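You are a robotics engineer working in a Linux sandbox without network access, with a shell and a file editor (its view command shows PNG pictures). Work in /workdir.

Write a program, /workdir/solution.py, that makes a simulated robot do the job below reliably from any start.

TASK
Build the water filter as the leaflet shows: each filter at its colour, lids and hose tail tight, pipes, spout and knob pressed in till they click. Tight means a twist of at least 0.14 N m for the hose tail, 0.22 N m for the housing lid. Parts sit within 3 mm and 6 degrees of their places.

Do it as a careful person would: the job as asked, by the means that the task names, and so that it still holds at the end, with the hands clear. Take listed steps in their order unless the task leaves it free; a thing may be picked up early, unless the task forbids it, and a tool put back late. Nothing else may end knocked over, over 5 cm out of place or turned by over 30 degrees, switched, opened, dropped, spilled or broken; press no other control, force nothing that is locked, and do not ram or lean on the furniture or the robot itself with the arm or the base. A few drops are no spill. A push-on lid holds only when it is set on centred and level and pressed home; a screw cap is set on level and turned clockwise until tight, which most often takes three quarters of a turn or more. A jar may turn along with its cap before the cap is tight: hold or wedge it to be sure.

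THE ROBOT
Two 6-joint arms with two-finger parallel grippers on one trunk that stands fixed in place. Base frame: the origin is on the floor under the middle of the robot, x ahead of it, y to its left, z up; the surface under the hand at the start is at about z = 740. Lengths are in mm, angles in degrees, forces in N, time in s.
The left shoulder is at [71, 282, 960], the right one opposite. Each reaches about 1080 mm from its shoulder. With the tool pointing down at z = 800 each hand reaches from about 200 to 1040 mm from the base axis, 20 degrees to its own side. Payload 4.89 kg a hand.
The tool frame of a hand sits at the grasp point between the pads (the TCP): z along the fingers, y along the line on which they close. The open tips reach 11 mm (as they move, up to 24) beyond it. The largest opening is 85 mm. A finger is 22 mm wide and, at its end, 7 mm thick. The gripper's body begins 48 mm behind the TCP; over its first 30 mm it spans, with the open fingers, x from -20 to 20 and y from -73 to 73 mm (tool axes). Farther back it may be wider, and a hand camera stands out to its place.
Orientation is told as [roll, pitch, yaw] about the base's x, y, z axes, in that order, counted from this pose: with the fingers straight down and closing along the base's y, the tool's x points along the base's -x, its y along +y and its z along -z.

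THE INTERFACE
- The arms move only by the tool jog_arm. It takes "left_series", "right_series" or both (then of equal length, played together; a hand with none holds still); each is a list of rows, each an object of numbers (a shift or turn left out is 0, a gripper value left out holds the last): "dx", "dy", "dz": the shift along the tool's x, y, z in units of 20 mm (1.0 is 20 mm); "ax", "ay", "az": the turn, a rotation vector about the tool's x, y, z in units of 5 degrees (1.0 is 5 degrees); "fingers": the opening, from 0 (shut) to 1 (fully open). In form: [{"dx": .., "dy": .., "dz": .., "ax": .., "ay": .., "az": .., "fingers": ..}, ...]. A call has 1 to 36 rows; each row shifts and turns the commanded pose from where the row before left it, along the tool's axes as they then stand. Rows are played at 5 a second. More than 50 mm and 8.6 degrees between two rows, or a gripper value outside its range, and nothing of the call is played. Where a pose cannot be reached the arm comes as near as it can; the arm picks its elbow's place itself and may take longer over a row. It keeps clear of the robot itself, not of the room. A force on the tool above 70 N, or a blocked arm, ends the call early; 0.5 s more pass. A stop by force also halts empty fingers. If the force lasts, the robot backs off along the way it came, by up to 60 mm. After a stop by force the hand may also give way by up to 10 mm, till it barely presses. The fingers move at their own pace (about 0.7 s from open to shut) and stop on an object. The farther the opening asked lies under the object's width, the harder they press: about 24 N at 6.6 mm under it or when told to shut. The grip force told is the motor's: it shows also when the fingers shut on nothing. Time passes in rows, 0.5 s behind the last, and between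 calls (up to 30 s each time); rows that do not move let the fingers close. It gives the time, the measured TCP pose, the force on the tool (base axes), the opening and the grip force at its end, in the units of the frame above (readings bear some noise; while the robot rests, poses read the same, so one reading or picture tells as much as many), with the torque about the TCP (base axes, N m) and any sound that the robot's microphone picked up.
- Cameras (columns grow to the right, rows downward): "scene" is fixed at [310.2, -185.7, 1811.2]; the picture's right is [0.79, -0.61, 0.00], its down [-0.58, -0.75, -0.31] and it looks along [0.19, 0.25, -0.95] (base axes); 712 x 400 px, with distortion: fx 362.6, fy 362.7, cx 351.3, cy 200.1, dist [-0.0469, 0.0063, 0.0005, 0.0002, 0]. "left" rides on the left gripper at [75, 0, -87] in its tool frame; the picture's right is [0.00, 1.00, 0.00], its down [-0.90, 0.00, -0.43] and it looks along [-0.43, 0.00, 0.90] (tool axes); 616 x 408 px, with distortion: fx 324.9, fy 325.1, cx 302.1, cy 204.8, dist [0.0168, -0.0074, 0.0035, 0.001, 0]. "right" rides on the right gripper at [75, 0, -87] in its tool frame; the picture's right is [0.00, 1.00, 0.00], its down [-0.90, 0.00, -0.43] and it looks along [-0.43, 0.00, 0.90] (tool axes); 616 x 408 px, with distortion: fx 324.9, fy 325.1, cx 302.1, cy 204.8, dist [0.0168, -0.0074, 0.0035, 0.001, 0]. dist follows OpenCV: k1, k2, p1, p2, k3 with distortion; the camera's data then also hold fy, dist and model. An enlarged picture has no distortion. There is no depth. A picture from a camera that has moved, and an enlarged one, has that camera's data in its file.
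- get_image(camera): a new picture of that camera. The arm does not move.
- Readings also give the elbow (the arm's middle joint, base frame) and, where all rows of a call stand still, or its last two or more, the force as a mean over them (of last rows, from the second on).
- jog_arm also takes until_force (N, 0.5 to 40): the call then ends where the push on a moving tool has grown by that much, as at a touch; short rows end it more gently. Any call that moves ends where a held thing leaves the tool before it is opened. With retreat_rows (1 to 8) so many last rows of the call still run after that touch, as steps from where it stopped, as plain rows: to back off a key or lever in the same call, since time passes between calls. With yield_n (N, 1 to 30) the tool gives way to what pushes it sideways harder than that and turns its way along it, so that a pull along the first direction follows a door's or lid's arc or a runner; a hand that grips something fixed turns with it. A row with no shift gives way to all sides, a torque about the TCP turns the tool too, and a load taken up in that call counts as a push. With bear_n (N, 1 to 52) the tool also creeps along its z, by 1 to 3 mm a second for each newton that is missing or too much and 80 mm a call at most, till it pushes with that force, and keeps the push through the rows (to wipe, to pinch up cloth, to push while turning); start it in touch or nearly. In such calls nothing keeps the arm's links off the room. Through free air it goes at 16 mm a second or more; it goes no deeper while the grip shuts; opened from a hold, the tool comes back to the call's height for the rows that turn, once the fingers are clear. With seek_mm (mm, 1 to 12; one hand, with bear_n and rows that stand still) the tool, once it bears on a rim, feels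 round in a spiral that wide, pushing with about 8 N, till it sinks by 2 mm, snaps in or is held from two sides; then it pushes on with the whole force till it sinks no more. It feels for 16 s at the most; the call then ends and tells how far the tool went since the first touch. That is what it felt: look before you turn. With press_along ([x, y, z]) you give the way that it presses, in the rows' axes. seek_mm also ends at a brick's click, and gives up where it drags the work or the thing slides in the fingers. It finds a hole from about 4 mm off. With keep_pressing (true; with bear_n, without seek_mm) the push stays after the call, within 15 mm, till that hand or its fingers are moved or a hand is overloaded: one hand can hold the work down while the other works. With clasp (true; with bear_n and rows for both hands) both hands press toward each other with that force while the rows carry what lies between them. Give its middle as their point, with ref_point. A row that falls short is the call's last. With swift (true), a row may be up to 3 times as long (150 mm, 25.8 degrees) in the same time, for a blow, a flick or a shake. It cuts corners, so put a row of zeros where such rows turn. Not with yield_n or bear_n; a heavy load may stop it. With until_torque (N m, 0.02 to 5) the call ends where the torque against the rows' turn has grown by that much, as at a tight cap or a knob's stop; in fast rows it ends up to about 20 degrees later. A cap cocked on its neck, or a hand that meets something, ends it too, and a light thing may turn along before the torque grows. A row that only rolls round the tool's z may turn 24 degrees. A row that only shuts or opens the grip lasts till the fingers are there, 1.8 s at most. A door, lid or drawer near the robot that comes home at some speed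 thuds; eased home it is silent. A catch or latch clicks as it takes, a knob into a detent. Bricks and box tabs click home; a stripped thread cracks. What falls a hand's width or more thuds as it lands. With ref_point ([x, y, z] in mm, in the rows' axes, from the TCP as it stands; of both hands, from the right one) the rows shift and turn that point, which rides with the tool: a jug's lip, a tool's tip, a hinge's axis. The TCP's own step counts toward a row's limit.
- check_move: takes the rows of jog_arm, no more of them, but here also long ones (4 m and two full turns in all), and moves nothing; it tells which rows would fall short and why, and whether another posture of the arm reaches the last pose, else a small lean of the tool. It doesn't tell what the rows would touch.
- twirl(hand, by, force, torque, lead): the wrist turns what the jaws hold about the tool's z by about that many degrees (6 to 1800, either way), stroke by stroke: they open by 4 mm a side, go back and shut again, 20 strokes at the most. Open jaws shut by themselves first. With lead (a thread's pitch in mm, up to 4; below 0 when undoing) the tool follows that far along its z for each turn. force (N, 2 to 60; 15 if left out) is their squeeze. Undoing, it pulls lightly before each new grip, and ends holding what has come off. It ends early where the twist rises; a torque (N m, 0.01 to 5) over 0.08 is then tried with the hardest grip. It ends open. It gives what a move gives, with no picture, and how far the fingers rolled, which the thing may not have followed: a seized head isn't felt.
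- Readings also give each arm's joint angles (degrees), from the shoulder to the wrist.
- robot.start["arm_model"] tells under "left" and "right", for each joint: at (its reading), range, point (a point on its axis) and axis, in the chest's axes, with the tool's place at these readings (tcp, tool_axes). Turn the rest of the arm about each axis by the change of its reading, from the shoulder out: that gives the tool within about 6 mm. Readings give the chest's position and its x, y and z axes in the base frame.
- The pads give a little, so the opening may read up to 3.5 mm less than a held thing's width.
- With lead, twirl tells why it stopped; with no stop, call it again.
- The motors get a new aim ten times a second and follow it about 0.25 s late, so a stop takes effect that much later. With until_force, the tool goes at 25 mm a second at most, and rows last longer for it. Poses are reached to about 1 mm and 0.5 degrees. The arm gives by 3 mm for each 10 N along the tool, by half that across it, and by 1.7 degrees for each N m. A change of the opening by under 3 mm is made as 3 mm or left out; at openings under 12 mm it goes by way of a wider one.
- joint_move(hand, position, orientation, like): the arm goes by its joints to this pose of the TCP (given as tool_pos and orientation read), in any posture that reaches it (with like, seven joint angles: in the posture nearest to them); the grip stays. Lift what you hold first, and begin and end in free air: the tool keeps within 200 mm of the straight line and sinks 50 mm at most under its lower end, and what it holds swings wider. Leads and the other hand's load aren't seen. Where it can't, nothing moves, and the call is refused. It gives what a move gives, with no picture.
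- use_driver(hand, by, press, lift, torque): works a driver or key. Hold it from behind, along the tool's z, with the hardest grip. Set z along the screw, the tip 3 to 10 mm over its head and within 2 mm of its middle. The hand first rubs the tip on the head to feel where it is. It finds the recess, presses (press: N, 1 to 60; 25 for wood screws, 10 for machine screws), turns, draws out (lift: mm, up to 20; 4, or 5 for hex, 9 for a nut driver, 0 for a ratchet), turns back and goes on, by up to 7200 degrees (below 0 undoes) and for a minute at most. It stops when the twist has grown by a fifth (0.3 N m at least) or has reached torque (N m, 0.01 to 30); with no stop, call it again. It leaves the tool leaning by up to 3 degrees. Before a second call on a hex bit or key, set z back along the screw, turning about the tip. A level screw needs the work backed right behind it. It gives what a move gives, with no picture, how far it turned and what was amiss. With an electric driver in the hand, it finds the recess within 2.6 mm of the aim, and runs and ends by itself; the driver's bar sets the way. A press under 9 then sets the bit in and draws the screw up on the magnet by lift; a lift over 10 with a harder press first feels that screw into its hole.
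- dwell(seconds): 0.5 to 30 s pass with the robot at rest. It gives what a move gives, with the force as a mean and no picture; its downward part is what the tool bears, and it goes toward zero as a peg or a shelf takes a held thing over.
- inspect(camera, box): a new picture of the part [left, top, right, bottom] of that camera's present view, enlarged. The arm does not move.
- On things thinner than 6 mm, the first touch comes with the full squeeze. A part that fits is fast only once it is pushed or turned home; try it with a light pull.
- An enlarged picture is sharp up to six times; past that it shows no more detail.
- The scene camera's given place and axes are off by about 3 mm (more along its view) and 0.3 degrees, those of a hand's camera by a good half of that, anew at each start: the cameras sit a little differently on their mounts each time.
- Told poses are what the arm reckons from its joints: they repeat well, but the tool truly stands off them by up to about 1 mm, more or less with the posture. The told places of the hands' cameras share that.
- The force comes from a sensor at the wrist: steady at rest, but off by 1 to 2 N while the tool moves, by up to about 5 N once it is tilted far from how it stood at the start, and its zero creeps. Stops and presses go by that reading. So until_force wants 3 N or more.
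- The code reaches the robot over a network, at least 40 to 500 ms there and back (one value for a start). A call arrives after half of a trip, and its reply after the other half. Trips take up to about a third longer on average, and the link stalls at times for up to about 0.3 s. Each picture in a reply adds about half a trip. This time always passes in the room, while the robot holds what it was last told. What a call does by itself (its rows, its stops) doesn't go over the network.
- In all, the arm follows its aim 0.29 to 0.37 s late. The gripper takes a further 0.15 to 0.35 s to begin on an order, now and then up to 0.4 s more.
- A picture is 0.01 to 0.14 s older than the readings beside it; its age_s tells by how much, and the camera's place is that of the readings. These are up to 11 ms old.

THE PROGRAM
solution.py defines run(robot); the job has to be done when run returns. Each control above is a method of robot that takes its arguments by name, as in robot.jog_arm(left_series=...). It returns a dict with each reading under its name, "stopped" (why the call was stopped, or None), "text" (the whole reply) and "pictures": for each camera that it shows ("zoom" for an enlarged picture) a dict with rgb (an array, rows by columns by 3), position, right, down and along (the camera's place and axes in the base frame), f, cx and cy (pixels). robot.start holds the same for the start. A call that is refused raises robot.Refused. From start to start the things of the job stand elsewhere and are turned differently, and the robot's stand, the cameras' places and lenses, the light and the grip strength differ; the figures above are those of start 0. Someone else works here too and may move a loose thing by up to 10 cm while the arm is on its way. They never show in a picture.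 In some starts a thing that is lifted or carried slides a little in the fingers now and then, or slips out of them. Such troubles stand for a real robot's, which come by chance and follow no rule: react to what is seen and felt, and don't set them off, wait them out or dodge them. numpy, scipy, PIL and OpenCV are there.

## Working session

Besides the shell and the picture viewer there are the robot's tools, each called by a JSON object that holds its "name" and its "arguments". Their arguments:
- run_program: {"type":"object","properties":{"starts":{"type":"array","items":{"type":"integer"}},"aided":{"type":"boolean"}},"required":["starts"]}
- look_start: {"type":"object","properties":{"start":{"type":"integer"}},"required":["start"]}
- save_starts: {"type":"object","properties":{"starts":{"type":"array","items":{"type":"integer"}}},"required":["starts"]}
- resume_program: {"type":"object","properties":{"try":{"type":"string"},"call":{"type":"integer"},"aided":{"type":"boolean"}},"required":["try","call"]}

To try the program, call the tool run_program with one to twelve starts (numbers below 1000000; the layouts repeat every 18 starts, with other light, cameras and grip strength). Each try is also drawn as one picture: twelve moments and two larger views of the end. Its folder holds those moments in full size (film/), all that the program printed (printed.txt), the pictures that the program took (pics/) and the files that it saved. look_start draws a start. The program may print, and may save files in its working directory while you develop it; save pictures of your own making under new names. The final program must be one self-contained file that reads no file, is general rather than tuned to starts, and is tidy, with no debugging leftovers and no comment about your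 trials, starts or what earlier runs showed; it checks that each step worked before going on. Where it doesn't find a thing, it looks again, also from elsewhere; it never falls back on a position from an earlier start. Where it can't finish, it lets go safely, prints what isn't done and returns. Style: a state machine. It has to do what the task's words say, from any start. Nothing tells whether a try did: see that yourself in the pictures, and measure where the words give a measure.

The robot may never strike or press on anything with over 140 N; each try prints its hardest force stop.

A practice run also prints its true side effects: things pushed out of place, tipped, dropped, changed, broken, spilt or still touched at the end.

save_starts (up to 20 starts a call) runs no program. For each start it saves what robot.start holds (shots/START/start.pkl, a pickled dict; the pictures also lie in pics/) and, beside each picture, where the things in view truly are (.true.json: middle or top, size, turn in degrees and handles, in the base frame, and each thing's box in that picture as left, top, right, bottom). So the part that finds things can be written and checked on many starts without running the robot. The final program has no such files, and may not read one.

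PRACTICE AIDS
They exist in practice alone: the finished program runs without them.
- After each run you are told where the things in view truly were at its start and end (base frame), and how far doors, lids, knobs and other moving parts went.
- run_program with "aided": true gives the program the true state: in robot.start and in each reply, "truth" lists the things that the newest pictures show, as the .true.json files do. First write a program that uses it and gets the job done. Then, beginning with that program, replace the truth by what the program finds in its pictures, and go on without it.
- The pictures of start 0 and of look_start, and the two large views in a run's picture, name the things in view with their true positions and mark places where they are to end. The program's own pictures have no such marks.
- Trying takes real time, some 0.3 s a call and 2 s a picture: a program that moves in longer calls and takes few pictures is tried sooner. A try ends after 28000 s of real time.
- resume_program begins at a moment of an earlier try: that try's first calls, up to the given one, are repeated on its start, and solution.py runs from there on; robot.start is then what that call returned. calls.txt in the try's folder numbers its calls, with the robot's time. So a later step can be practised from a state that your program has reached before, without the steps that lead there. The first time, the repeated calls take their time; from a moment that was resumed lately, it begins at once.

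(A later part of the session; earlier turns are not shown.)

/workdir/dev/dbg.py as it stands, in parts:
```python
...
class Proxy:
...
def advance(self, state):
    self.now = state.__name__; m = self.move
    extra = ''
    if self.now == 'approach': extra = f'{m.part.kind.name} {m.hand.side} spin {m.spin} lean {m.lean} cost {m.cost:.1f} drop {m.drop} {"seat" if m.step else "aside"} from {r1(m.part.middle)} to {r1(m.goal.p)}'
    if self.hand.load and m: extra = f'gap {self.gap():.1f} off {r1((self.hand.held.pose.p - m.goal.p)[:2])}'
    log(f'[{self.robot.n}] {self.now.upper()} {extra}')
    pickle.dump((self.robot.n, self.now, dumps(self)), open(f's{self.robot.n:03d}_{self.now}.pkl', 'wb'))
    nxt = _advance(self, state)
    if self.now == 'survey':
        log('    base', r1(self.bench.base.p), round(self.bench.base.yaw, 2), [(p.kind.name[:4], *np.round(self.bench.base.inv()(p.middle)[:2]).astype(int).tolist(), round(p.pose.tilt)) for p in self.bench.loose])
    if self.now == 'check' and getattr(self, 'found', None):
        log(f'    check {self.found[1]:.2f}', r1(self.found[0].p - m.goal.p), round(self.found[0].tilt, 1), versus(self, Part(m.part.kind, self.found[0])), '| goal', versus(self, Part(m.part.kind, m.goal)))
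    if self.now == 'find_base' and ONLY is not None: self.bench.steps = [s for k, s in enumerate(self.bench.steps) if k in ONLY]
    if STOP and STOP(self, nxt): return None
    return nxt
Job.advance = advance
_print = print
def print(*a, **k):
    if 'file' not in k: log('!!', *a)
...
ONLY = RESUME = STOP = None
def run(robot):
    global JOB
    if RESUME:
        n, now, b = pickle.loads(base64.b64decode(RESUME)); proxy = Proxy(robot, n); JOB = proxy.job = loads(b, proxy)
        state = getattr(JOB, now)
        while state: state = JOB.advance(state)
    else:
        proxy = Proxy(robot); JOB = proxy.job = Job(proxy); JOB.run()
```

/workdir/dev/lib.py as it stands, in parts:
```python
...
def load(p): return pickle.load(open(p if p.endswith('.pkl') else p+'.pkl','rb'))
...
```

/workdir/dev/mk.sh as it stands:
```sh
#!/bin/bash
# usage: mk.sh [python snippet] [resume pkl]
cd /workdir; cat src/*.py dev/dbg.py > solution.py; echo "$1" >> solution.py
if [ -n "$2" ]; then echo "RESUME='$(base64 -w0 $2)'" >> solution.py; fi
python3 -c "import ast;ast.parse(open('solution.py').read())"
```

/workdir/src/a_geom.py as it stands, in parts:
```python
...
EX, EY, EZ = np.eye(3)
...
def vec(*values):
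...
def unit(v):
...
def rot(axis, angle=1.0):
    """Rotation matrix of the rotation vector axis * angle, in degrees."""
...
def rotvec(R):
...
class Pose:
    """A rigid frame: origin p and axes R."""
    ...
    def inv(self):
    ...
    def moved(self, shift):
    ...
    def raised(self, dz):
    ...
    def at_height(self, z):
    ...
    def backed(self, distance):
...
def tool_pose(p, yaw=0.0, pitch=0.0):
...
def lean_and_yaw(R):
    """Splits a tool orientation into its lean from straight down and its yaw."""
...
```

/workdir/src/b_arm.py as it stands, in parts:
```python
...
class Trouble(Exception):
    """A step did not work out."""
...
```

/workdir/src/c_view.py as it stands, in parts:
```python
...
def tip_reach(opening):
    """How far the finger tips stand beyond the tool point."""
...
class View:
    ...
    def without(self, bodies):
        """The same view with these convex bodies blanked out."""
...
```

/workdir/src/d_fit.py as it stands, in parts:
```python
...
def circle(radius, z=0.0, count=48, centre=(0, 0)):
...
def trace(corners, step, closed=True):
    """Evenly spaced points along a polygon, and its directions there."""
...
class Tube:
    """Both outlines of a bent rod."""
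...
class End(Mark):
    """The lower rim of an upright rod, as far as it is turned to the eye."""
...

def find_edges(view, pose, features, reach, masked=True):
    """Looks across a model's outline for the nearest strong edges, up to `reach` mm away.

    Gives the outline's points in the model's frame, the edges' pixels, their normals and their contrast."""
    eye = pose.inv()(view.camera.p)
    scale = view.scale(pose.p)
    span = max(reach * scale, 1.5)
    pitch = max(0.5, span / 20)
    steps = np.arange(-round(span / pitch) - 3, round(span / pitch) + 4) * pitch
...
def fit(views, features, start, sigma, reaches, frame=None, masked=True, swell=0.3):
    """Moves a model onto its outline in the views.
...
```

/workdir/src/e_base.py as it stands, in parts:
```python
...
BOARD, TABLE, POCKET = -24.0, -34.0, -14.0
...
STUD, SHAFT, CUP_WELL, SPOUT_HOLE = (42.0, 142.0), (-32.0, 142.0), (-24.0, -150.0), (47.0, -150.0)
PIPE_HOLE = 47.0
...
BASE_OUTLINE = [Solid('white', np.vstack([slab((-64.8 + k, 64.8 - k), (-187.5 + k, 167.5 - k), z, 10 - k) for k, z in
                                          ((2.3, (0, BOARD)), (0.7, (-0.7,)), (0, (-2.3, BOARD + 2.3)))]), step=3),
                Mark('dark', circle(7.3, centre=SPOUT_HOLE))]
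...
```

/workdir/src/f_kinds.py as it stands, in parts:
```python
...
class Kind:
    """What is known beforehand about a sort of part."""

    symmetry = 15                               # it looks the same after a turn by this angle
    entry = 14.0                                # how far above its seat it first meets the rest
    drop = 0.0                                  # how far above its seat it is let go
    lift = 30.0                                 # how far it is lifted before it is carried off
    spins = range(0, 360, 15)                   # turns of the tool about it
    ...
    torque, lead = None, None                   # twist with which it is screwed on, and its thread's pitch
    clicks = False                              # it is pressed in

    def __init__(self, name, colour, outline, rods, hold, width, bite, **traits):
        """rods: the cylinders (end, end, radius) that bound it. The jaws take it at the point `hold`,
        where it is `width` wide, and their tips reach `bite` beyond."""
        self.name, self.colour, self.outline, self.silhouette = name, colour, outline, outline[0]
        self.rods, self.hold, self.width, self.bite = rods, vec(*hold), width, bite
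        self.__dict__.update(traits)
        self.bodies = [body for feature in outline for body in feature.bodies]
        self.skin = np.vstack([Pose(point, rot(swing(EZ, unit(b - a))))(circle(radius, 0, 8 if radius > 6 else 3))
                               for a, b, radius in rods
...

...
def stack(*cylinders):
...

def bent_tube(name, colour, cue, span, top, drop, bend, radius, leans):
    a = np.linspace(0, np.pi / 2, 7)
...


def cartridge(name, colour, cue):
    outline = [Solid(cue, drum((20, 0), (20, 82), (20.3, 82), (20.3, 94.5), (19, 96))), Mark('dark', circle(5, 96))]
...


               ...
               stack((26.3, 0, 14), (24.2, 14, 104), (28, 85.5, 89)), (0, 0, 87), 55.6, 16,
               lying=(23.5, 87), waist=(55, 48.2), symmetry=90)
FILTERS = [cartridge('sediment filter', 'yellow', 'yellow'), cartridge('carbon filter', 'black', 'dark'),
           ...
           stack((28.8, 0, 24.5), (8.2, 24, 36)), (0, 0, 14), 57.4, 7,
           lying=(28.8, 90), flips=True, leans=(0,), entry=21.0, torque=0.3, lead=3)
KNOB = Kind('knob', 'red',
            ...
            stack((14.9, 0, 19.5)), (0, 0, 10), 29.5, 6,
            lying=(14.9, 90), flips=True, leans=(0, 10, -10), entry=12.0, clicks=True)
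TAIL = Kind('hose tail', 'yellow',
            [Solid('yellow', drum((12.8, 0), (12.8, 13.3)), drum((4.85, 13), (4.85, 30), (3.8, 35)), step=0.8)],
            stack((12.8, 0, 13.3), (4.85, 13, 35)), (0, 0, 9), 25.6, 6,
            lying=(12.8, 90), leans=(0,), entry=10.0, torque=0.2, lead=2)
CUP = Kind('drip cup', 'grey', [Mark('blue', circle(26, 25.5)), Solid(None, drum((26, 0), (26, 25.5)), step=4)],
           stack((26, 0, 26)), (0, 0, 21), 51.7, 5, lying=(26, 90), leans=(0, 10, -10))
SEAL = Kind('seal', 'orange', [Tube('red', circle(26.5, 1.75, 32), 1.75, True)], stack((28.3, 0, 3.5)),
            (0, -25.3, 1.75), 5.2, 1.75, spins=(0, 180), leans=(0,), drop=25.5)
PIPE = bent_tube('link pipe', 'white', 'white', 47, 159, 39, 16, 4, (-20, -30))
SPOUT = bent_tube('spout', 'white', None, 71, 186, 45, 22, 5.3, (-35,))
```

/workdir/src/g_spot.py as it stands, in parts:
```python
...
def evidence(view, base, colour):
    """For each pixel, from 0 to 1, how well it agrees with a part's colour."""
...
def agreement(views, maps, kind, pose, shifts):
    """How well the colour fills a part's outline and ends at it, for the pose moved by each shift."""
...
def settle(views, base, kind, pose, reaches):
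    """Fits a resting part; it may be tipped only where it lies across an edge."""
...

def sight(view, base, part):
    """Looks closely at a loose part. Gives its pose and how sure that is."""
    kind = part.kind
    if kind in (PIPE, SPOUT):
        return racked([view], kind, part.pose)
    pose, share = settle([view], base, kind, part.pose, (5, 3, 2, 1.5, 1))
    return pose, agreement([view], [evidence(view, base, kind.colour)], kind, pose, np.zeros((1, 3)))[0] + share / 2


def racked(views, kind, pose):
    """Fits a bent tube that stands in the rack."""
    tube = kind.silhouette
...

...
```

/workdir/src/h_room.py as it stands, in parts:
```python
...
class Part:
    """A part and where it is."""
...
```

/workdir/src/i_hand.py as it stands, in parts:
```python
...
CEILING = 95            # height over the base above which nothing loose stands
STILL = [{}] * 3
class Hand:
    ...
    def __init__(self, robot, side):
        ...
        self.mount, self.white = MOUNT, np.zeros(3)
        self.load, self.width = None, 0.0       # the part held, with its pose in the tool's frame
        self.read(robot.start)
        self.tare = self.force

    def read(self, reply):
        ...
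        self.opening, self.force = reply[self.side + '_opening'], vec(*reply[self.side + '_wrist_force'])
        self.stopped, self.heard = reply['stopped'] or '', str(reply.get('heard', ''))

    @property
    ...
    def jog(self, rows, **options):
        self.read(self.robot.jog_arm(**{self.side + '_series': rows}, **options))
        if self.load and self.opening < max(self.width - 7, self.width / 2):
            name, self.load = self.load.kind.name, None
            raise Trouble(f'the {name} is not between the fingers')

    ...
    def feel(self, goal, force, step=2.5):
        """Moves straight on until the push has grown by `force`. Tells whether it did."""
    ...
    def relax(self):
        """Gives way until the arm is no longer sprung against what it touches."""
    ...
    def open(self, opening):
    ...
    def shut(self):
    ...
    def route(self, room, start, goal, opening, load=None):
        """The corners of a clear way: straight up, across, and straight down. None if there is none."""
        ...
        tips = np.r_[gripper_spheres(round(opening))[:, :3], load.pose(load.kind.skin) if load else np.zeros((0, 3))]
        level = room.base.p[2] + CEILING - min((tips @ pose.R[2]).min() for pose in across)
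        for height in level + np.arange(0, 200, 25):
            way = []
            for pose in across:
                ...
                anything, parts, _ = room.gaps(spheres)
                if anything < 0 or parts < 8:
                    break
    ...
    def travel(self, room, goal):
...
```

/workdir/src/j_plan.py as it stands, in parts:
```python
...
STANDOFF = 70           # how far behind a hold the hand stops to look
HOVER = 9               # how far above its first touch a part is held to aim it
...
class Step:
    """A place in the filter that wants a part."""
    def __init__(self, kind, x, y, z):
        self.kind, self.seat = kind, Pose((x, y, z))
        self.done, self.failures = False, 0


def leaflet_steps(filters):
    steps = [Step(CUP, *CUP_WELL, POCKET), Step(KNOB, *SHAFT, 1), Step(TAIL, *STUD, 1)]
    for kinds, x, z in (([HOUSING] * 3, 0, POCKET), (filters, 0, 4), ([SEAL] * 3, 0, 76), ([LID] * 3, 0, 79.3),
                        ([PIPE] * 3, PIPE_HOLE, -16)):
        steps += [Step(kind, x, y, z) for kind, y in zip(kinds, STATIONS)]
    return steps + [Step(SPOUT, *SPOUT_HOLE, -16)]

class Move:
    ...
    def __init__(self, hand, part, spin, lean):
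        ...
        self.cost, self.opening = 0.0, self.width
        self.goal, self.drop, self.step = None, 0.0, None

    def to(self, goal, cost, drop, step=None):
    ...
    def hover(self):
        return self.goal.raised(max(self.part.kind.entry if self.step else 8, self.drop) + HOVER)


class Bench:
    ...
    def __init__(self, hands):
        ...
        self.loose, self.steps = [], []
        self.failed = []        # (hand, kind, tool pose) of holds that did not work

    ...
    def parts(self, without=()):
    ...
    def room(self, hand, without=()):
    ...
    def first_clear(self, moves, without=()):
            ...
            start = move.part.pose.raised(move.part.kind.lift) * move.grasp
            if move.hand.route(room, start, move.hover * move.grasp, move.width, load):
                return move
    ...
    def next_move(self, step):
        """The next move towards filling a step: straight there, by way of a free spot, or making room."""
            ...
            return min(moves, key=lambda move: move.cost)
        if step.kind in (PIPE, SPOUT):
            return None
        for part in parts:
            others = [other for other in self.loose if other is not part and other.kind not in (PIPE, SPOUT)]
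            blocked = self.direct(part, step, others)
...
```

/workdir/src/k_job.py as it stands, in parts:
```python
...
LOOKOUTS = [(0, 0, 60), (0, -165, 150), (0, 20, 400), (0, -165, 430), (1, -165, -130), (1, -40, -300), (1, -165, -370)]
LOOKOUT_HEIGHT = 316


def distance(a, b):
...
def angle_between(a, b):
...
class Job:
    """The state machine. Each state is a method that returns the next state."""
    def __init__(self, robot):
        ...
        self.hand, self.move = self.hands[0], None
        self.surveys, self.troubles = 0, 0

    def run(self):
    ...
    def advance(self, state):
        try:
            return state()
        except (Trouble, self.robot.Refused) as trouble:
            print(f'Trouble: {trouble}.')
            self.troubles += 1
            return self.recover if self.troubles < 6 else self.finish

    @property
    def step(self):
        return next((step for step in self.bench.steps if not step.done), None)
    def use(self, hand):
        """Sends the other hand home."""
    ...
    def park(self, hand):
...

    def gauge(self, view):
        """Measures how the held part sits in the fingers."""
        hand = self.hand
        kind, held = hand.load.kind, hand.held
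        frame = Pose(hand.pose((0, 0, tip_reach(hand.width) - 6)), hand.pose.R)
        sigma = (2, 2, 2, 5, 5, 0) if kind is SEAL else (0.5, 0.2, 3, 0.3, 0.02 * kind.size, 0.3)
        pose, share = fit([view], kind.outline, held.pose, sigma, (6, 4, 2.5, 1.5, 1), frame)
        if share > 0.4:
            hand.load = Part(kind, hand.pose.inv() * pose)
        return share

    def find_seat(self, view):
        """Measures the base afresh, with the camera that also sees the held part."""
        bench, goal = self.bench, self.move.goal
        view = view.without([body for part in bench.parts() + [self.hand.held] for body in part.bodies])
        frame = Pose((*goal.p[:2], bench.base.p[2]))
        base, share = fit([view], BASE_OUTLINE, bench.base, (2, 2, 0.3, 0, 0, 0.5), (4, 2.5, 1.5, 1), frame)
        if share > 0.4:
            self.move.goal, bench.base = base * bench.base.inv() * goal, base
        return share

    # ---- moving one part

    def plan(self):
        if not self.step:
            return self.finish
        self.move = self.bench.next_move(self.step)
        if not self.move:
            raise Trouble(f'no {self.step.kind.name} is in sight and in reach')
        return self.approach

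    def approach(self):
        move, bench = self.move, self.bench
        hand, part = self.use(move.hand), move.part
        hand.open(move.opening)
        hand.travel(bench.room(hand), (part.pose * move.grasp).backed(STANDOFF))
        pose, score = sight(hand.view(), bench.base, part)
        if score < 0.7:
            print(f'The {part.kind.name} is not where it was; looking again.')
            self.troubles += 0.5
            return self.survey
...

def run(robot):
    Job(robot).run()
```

```bash
cd /workdir; cp -r src src_015; python3 - <<'E'
import re
def sub(f,a,b,n=1):
    s=open(f).read(); assert s.count(a)>=1,(f,a); open(f,'w').write(s.replace(a,b) if n==0 else s.replace(a,b,n))
f='src/f_kinds.py'
sub(f,'''    clicks = False                              # it is pressed in
''','''    clicks = False                              # it is pressed in
    vantage = None                              # where, from its seat, the lower end of a tube shows against the board
    contrast = 0.45                             # the least share of its outline that shows where it is seated
''')
sub(f,'''        self.rods, self.hold, self.width, self.bite = rods, vec(*hold), width, bite
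''','''        self.rods, self.hold, self.width, self.bite = rods, vec(*hold), width, bite
        self.in_hand = outline
''')
s=open(f).read()
a=s.index('def bent_tube'); b=s.index('def cartridge')
s=s[:a]+'''def bent_tube(name, cue, span, top, drop, bend, radius, lean, vantage):
    a = np.linspace(0, np.pi / 2, 7)
    line = np.vstack([[(0, 0, 0)], np.c_[bend * (np.cos(a) - 1), 0 * a, top + bend * (np.sin(a) - 1)],
                      np.c_[bend * (1 - np.sin(a)) - span, 0 * a, top + bend * (np.cos(a) - 1)],
                      [(-span, 0, top - drop)]])
    knots = line[[0, 1, 4, 7, 8, 11, 14, 15]]
    ends = [End('white', circle(radius - 1.2), step=0.3), Crest('dark', line[1:8], radius)]
    return Kind(name, 'white', [Tube(cue, line, radius)], [(a, b, radius) for a, b in zip(knots, knots[1:])],
                (-0.5 * bend, 0, top - 0.4 * bend), 2 * radius, 9, spins=(0,), symmetry=360, leans=(lean,),
                clicks=True, lift=52.0, in_hand=ends, vantage=vec(*vantage))


'''+s[b:]
s=s.replace("PIPE = bent_tube('link pipe', 'white', 'white', 47, 159, 39, 16, 4, (-20, -30))","PIPE = bent_tube('link pipe', 'white', 47, 159, 37, 16, 4, -20, (0, -42, 72))")
s=s.replace("SPOUT = bent_tube('spout', 'white', None, 71, 186, 45, 22, 5.3, (-35,))","SPOUT = bent_tube('spout', None, 71, 186, 45, 22, 5.3, -32, (0, 0, 66))")
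s=s.replace("lying=(23.5, 87), waist=(55, 48.2), symmetry=90)","lying=(23.5, 87), waist=(55, 48.2), symmetry=90, contrast=0.15)")
s=s.replace("lying=(26, 90), leans=(0, 10, -10))","lying=(26, 90), leans=(0, 10, -10), contrast=0.12)")
s=s.replace("spins=(0, 180), leans=(0,), drop=25.5)","spins=(0, 180), leans=(0,), drop=25.5, contrast=0.35)")
open(f,'w').write(s)

f='src/d_fit.py'
sub(f,'''def find_edges(''','''class Crest:
    """The outer skyline of a bend in a rod, for an eye in the plane of the bend."""

    def __init__(self, cue, line, radius):
        self.cue, self.radius = cue, radius
        self.points = trace(line, 0.5, False)[0]

    def edges(self, eye):
        sight = self.points - eye
        top = np.argmax(sight[:, 2] / np.linalg.norm(sight, axis=1))
        up = unit(np.cross(sight[top], EY))
        a = np.linspace(-0.5, 0.5, 12)[:, None]
        out = self.radius * (np.cos(a) * up + np.sin(a) * EY)
        return np.stack([self.points[top] + out, np.cos(a) * EY - np.sin(a) * up, out])


def find_edges(''')

f='src/i_hand.py'
sub(f,'''        self.load, self.width = None, 0.0       # the part held, with its pose in the tool's frame
''','''        self.load, self.width = None, 0.0       # the part held, with its pose in the tool's frame
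        self.heard = ''
''')
sub(f,"""        self.stopped, self.heard = reply['stopped'] or '', str(reply.get('heard', ''))
""","""        self.stopped = reply['stopped'] or ''
        self.heard += str(reply.get('heard', ''))
""")
sub(f,"if self.load and self.opening < max(self.width - 7, self.width / 2):","if self.load and ('left the tool' in self.stopped or self.opening < max(self.width - 7, self.width / 2)):")
sub(f,"raise Trouble(f'the {name} is not between the fingers')","raise Trouble(f'the {name} slipped out of the fingers')")
sub(f,'''        level = room.base.p[2] + CEILING - min((tips @ pose.R[2]).min() for pose in across)
        for height in level + np.arange(0, 200, 25):
''','''        level = room.base.p[2] - min((tips @ pose.R[2]).min() for pose in across)
        for height in level + np.arange(20 if load else CEILING, 290, 25):
''')
sub(f,"if anything < 0 or parts < 8:","if anything < 0 or parts < 8:")

f='src/j_plan.py'
sub(f,"Step(TAIL, *STUD, 1)","Step(TAIL, *STUD, 0)")
sub(f,"([PIPE] * 3, PIPE_HOLE, -16)","([PIPE] * 3, PIPE_HOLE, POCKET)")
sub(f,"Step(SPOUT, *SPOUT_HOLE, -16)","Step(SPOUT, *SPOUT_HOLE, POCKET)")
sub(f,"        self.done, self.failures = False, 0\n","        self.done = False\n")
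sub(f,'''        return self.goal.raised(max(self.part.kind.entry if self.step else 8, self.drop) + HOVER)
''','''        """Where the part is held just before it is lowered."""
        kind = self.part.kind
        return self.goal.raised(max(kind.entry, self.drop) + HOVER if self.step else kind.lift)

    @property
    def lookout(self):
        """Where the part is held to aim it."""
        vantage = self.part.kind.vantage
        return self.goal.moved(self.goal.R @ vantage) if self.step and vantage is not None else self.hover
''')
sub(f,"move.hand.route(room, start, move.hover * move.grasp, move.width, load)","move.hand.route(room, start, move.lookout * move.grasp, move.width, load)")
sub(f,"# (hand, kind, tool pose)","# (hand, tool pose)")

f='src/g_spot.py'
s=open(f).read()
a=s.index('def sight'); b=s.index('def racked')
s=s[:a].rstrip('\n')+'''


def sight(view, base, part):
    """Looks closely at a loose part. Gives its pose and how sure that is."""
    kind = part.kind
    pose, share = settle([view], base, kind, part.pose, (5, 3, 2, 1.5, 1))
    return pose, agreement([view], [evidence(view, base, kind.colour)], kind, pose, np.zeros((1, 3)))[0] + share / 2


'''+s[b:]
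open(f,'w').write(s)

f='src/k_job.py'
s=open(f).read()
a=s.index('    def gauge')
s=s[:a]+'''    def gauge(self, view):
        """Measures how the held part sits in the fingers."""
        hand = self.hand
        kind, held = hand.load.kind, hand.held
        pads = hand.pose((0, 0, tip_reach(hand.width) - 6))
        if kind in TUBES:
            pose, share = fit([view], kind.in_hand, held.pose, (0.5, 0.3, 2.5, 0.4, 2, 0), (9, 6, 4, 2.5, 1.5, 1),
                              Pose(pads, held.pose.R), masked=False, swell=0)
        else:
            sigma = (2, 2, 2, 5, 5, 0) if kind is SEAL else (0.5, 0.2, 3, 0.3, 0.02 * kind.size, 0.3)
            pose, share = fit([view], kind.in_hand, held.pose, sigma, (6, 4, 2.5, 1.5, 1), Pose(pads, hand.pose.R))
        if share > 0.4:
            hand.load = Part(kind, hand.pose.inv() * pose)
        return share

    def find_seat(self, view):
        """Measures the base afresh, with the camera that also sees the held part."""
        bench, goal = self.bench, self.move.goal
        view = view.without([body for part in bench.parts() + [self.hand.held] for body in part.bodies])
        frame = Pose((*goal.p[:2], bench.base.p[2]))
        base, share = fit([view], BASE_OUTLINE, bench.base, (2, 2, 0.3, 0, 0, 0.5), (4, 2.5, 1.5, 1), frame)
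        if share > 0.4:
            self.move.goal, bench.base = base * bench.base.inv() * goal, base
        return share

    # ---- taking a part

    def plan(self):
        if not self.step:
            return self.finish
        self.attempts += 1
        self.move, self.tries = self.bench.next_move(self.step), 0
        if not self.move:
            raise Trouble(f'no {self.step.kind.name} is in sight and in reach')
        return self.approach

    def approach(self):
        move, bench = self.move, self.bench
        hand, part = self.use(move.hand), move.part
        hand.open(move.opening)
        hand.travel(bench.room(hand), (part.pose * move.grasp).backed(STANDOFF))
        if part.kind in TUBES:
            return self.grasp
        pose, score = sight(hand.view(), bench.base, part)
        if score < 0.7:
            if self.doubted and np.linalg.norm(self.doubted.middle - part.middle) < 6:
                return self.grasp
            self.doubted = part
            raise Trouble(f'the {part.kind.name} is not where it was')
        shift, part.pose = distance(pose, part.pose), pose
        return self.plan if shift > 6 else self.grasp

    def grasp(self):
        hand, move = self.hand, self.move
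        kind, tool = move.part.kind, move.part.pose * move.grasp
        self.bench.failed.append((hand, tool))
        hand.move(tool.backed(STANDOFF - 15))
        if hand.feel(tool.backed(5 if kind is SEAL else 0), 6, 5):
            raise Trouble(f'the fingers met something on their way to the {kind.name}')
        if kind is SEAL:
            hand.feel(tool.raised(-3), 4, 1.5)
        hand.shut()
        if not max(move.width - 5, move.width / 2) < hand.opening < move.width + 3:
            raise Trouble(f'the {kind.name} was missed')
        self.bench.failed.pop()
        self.bench.loose.remove(move.part)
        error = hand.pose.inv() * tool
        along_pads = Pose(error.p * (1, 0, 1), rot(rotvec(error.R) * EY))
        hand.load, hand.width = Part(kind, along_pads * move.grasp.inv()), hand.opening
        hand.move(hand.pose.raised(kind.lift), 10)
        if kind not in TUBES:
            self.gauge(hand.view())
        return self.carry

    # ---- putting it in place

    def bring(self, pose):
        """The tool's pose that brings the held part to a pose."""
        return pose * self.hand.load.pose.inv()

    def gap(self):
        return self.hand.held.pose.p[2] - self.move.goal.p[2]

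    def carry(self):
        self.hand.travel(self.bench.room(self.hand), self.bring(self.move.lookout))
        return self.aim

    def aim(self):
        hand, move = self.hand, self.move
        for _ in range(3 if move.step or move.part.kind not in TUBES else 0):
            view = hand.view()
            self.gauge(view)
            if move.step:
                self.find_seat(view)
            if distance(hand.held.pose, move.lookout) < 3:
                break
            hand.move(self.bring(move.lookout), 5)
        if move.lookout.p[2] > move.hover.p[2]:
            hand.move(self.bring(move.hover.at_height(move.lookout.p[2])), 15)
        hand.move(self.bring(move.hover), 12)
        return self.lower

    def lower(self):
        hand, move = self.hand, self.move
        kind = move.part.kind
        hand.heard = ''
        hand.feel(self.bring(move.goal.raised(move.drop or -4)), 5)
        allowed = move.drop + (kind.proud if move.step else 4)
        if self.gap() > allowed and (move.step or kind in TUBES):
            hand.jog(STILL, bear_n=8, seek_mm=4, press_along=(hand.pose.R.T @ -EZ).tolist())
            if self.gap() > allowed:
                return self.retry
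        if move.step and kind.clicks:
            return self.press
        if move.step and kind.torque:
            return self.screw
        return self.release

    def retry(self):
        """Lifts a part that did not go in, to aim it again."""
        hand, move = self.hand, self.move
        hand.move(hand.pose.raised(max(move.lookout.p[2] - hand.held.pose.p[2], 5)), 10)
        self.tries += 1
        if self.tries > 2:
            raise Trouble(f'the {move.part.kind.name} does not go in')
        hand.move(self.bring(move.lookout), 15)
        return self.aim

    def press(self):
        hand = self.hand
        for force in (20, 28, 36):
            if 'snap' in hand.heard or 'click' in hand.heard:
                return self.release
            hand.feel(hand.pose.raised(-4 - force / 3), force, 1.5)
        return self.release if 'snap' in hand.heard or 'click' in hand.heard else self.retry

    def screw(self):
        hand, move = self.hand, self.move
        kind, gap = move.part.kind, self.gap()
        square = Pose(move.goal.p + EZ * gap) * kind.grasp(lean_and_yaw(hand.pose.R)[1], 0)[0]
        if angle_between(hand.pose, square) > 2 or distance(hand.pose, square) > 3:
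            hand.open(move.opening)
            hand.move(square, 5)
            hand.shut()
        hand.load = None
        hand.jog(STILL, bear_n=8)
        hand.jog([{'az': 2.0}] * 12, bear_n=8, until_torque=kind.torque)
        for _ in range(4):
            hand.read(self.robot.twirl(hand=hand.side, by=480, force=25, torque=kind.torque, lead=kind.lead))
            if 'torque asked' in hand.stopped:
                hand.tare = hand.force
                return self.release
        raise Trouble(f'the {kind.name} does not get tight')

    def release(self):
        hand, move = self.hand, self.move
        hand.relax()
        hand.open(move.opening)
        hand.move(hand.pose.backed(STANDOFF), 15)
        if move.step:
            return self.check
        self.bench.loose.append(Part(move.part.kind, move.goal))
        return self.survey if move.undoing else self.plan

    def check(self):
        move = self.move
        kind = move.part.kind
        if kind not in TUBES:
            pose, share = fit([self.hand.view()], kind.outline, move.goal, (0.6, 0.6, 6, 2, 2, 0), (6, 4, 2.5, 1.5, 1))
            self.found = pose, share
            high = pose.p[2] - move.goal.p[2] > 3
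            if kind is SEAL and (high or share < kind.contrast) and self.tries < 3:
                return self.tamp
            if share < kind.contrast:
                raise Trouble(f'the {kind.name} is not seen in its place')
            if high:
                print(f'The {kind.name} stands too high; setting it in again.')
                self.bench.loose.append(Part(kind, pose))
                return self.plan
        move.step.done, self.attempts = True, 0
        return self.plan

    def tamp(self):
        """Pushes a seal down the housing's neck, with a finger on either side."""
        hand, move = self.hand, self.move
        yaw = lean_and_yaw(hand.pose.R)[1] + (0, 45, -90)[self.tries]
        self.tries += 1
        low = tool_pose(move.goal.p + EZ * (tip_reach(51) + 2), yaw)
        hand.open(51)
        hand.move(low.raised(30))
        hand.feel(low, 8)
        hand.open(60)
        hand.move(low.raised(STANDOFF), 15)
        return self.check

    # ---- when something goes wrong, and at the end

    def recover(self):
        """Puts a held part back where it came from, or lets go and draws back; then looks again."""
        hand, move = self.hand, self.move
        if hand.load and not move.undoing:
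            self.move, self.tries = move.undone(), 0
            return self.carry
        self.let_go()
        return self.survey

    def let_go(self):
        hand = self.hand
        if hand.load:
            hand.feel(hand.pose.raised(self.bench.base.p[2] + TABLE - hand.held.pose(hand.load.kind.skin)[:, 2].min()), 5, 5)
        hand.open(min(hand.opening + 14, 85))
        if self.bench.base and hand.pose.p[2] < self.bench.base.p[2] + 200:
            hand.move(hand.pose.backed(STANDOFF), 15)

    def finish(self):
        self.finished = True
        if self.step:
            self.let_go()
        for hand in self.hands:
            self.park(hand)
        return None


def run(robot):
    job = Job(robot)
    job.run()
    for step in job.bench.steps:
        if not step.done:
            print(f'Not done: {step.kind.name}.')
'''
s=s.replace("        self.surveys, self.troubles = 0, 0\n","        self.surveys, self.attempts, self.tries = 0, 0, 0\n        self.doubted, self.finished = None, False\n")
s=s.replace('''        try:
            return state()
        except (Trouble, self.robot.Refused) as trouble:
            print(f'Trouble: {trouble}.')
            self.troubles += 1
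            return self.recover if self.troubles < 6 else self.finish
''','''        try:
            following = state()
        except (Trouble, self.robot.Refused) as trouble:
            print(f'Trouble: {trouble}.')
            self.attempts += 1
            following = self.recover
        if self.finished:
            return None
        return self.finish if self.attempts > PATIENCE else following
''')
s=s.replace("LOOKOUT_HEIGHT = 316\n","LOOKOUT_HEIGHT = 316\nPATIENCE = 16           # moves and troubles that one step may take\n")
open(f,'w').write(s)

f='src/j_plan.py'
sub(f,"        self.goal, self.drop, self.step = None, 0.0, None\n","        self.goal, self.drop, self.step, self.undoing = None, 0.0, None, False\n")
sub(f,'''    @property
    def hover(self):''','''    def undone(self):
        """The move that puts the part back where it came from."""
        move = self.to(self.part.pose, 0, 0)
        move.undoing = True
        return move

    @property
    def hover(self):''')
sub(f,"if step.kind in (PIPE, SPOUT):","if step.kind in TUBES:")
sub(f,"other.kind not in (PIPE, SPOUT)","other.kind not in TUBES")
f='src/f_kinds.py'
s=open(f).read()
s=s.replace("    drop = 0.0  ","    proud = 3.5                                 # how far above its seat it may stop before it is made fast\n    drop = 0.0  ")
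s=s.replace("entry=21.0, torque=0.3","entry=21.0, proud=11.0, torque=0.3").replace("entry=10.0, torque=0.2","entry=11.0, proud=7.0, torque=0.2").replace("entry=12.0, clicks=True","entry=12.0, proud=6.0, clicks=True").replace("clicks=True, lift=52.0","clicks=True, proud=6.0, lift=52.0")
s=s.rstrip('\n')+"\nTUBES = PIPE, SPOUT\n"
open(f,'w').write(s)
E
sed -i 's/    if self.now == .check. and getattr(self, .found., None):/    if self.now == "check" and getattr(self, "found", None) and m.part.kind not in TUBES:/' dev/dbg.py
sed -i 's/^def run(robot):/def run(robot):/' dev/dbg.py
python3 dev/t3.py 218 2>&1 | tail -3; python3 dev/t3.py 2>&1 | cut -c1-330
```

```text
_start19 [629. -80.] 15s drip:l knob:l ~hose:l-55c13 ~mine:l hose:l hous:l hous:l ~hous:l-90c18T87 ~hous:l-55c11 hous:l sedi:l carb:l mine:l seal:lc8 seal:lc9 seal:lc10 lid:r lid:r lid:r link:r-20 link:r-20 link:r-20c17 spou:r-32c8
start116 [681. -30.] 11s drip:l knob:l ~hose:l45c11 hose:l hous:l hous:l hous:l sedi:l carb:l mine:l seal:lc8 seal:lc9 seal:lc9 lid:l lid:r lid:r link:r-20 link:r-20 link:r-20c17 spou:r-32c8
start135 [731.  19.] 11s drip:l knob:l ~hose:l-45c11 hose:l hous:l hous:l ~hous:l-55c11 hous:l sedi:l carb:l mine:l seal:lc8 seal:lc9 seal:lc9 lid:l lid:l ~lid:r-20c6 lid:r link:r-20 link:r-20 link:r-20c17 spou:r-32c8
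start155 [831.  21.] 12s drip:r knob:l ~hose:l-45c18 hose:l hous:l ~hous:l-45c11 hous:l ~hous:l-110c11T87 ~hous:r-55c13 hous:r sedi:lc7 carb:l mine:l-10c8 seal:lc8 seal:lc9 seal:rc10 ~lid:r-10 lid:l ~lid:r lid:l lid:r link:r-20 link:r-20 link:r-20c17 spou:r-32c8
start175 [731. -81.] 10s drip:r knob:r ~hose:r45c11 hose:r hous:r hous:l hous:l sedi:l carb:l mine:l-10c8 seal:lc8 seal:lc9 seal:lc10 lid:r lid:r ~lid:r-10 lid:r link:r-20 link:r-20 link:r-20c17 spou:r-32c8
start196 [631. -29.] 14s drip:r knob:r ~hose:r45c11 hose:r hous:r ~hous:l-45c13 hous:l ~hous:l-55c11 hous:l sedi:l carb:l mine:l seal:lc8 seal:lc9 seal:lc9 lid:l lid:r ~lid:r-10 lid:r link:r-20 link:r-20 link:r-20c17 spou:r-32c8
_start20 [831.  22.] 12s drip:r knob:l ~hose:l110c13T90 ~hose:l45c11 ~mine:l hose:l hous:l hous:l hous:l-10 sedi:l carb:l mine:l-10c8 seal:lc8 seal:lc9 seal:rc10 ~lid:r lid:l ~lid:r lid:l lid:r link:r-20 link:r-20 link:r-20c17 spou:r-32c8
_start39 [582. -78.] 11s drip:l knob:l hose:l hous:l hous:l ~hous:l-55c11 hous:l sedi:l carb:l mine:l seal:lc9 seal:lc10 seal:rc10 lid:r lid:r lid:r link:r-20 link:r-20 link:r-20c17 spou:r-32c8
_start58 [681.  20.] 10s drip:l knob:l ~hose:l-45c11 hose:l hous:l hous:l hous:l sedi:l carb:l mine:l seal:lc8 seal:lc9 seal:lc9 lid:l lid:l lid:r link:r-20 link:r-20 link:r-20c17 spou:r-32c8
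_start77 [581.  20.] 14s drip:r knob:r ~hose:r-45c11 ~mine:r hose:r hous:r hous:l hous:l sedi:l carb:l mine:l seal:lc8 seal:lc9 seal:lc9 lid:l lid:l lid:r link:r-20 link:r-20 link:r-20c17 spou:r-32c8
_start96 [730.  21.] 11s drip:l knob:l ~hose:l-55c13 ~mine:l hose:l hous:l hous:l hous:l sedi:l carb:l mine:l seal:lc8 seal:lc9 seal:lc9 lid:l lid:r lid:r link:r-20 link:r-20 link:r-20c17 spou:r-32c8
```

```bash
cd /workdir; python3 - <<'E'
s=open('dev/dbg.py').read()
s=s.replace("    if self.now == 'find_base' and ONLY is not None: self.bench.steps = [s for k, s in enumerate(self.bench.steps) if k in ONLY]\n","")
s=s.replace("Job.advance = advance\n","Job.advance = advance\nJob.step = property(lambda j: next((s for k, s in enumerate(j.bench.steps) if not s.done and (ONLY is None or k in ONLY)), None))\n")
s=s.replace("    else:\n        proxy = Proxy(robot); JOB = proxy.job = Job(proxy); JOB.run()","    else:\n        proxy = Proxy(robot); JOB = proxy.job = Job(proxy); JOB.run()\n    print('undone', [k for k, s in enumerate(JOB.bench.steps) if not s.done])")
open('dev/dbg.py','w').write(s)
E
dev/mk.sh "ONLY=[3,6,9,12,15,18]"
```

```text
(no output)
```

{"name": "run_program", "arguments": {"starts": [218], "aided": true}}

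```text
start 218: the program ran to its end; ended at 354 s after 133 calls; force stops 0; side effects: none; picture: runs/016_start218/film.png
truly, at the start (base frame, mm): drip cup middle [664.0, 100.0, 763.0], turned -64.0 degrees; filter housing middle [920.0, 373.0, 802.0], turned 26.0 degrees; sediment filter middle [789.0, 272.0, 798.0], turned -90.0 degrees; housing seal middle [681.0, 185.0, 761.0], turned -90.0 degrees; filter housing middle [736.0, 387.0, 802.0], turned 173.0 degrees; carbon filter middle [711.0, 253.0, 798.0], turned 26.0 degrees; housing seal middle [666.0, -168.0, 761.0], turned -90.0 degrees; filter housing middle [647.0, 344.0, 802.0], turned -151.0 degrees; mineral filter middle [860.0, 228.0, 798.0], turned 116.0 degrees; housing seal middle [666.0, -252.0, 761.0], turned -90.0 degrees; hose tail middle [737.0, 171.0, 763.0], turned 148.0 degrees; flow knob middle [669.0, -28.0, 760.0], turned -4.0 degrees; housing lid middle [770.0, -232.0, 768.0], turned -63.0 degrees; link pipe middle [861.0, -221.0, 835.0], turned -90.0 degrees; housing lid middle [761.0, -330.0, 768.0], turned -90.0 degrees; link pipe middle [861.0, -267.0, 835.0], turned -90.0 degrees
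truly, at the end (base frame, mm): drip cup middle [664.0, 100.0, 763.0], turned -64.0 degrees; filter housing middle [831.0, 105.0, 812.0], turned 1.0 degrees; sediment filter middle [832.0, 105.0, 826.0], turned -104.0 degrees; housing seal middle [681.0, 185.0, 761.0], turned -90.0 degrees; filter housing middle [736.0, 387.0, 802.0], turned 173.0 degrees; carbon filter middle [711.0, 253.0, 798.0], turned 26.0 degrees; housing seal middle [831.0, 105.0, 852.0], turned -105.0 degrees; filter housing middle [647.0, 344.0, 802.0], turned -151.0 degrees; mineral filter middle [860.0, 228.0, 798.0], turned 116.0 degrees; housing seal middle [666.0, -252.0, 761.0], turned -90.0 degrees; hose tail middle [734.0, 171.0, 763.0], turned -173.0 degrees; flow knob middle [669.0, -28.0, 760.0], turned -4.0 degrees; housing lid middle [831.0, 105.0, 871.0], turned -25.0 degrees; link pipe middle [854.0, 105.0, 842.0], turned -90.0 degrees; housing lid middle [761.0, -330.0, 768.0], turned -90.0 degrees; link pipe middle [861.0, -267.0, 835.0], turned -90.0 degrees
undone [0, 1, 2, 4, 5, 7, 8, 10, 11, 13, 14, 16, 17]
```

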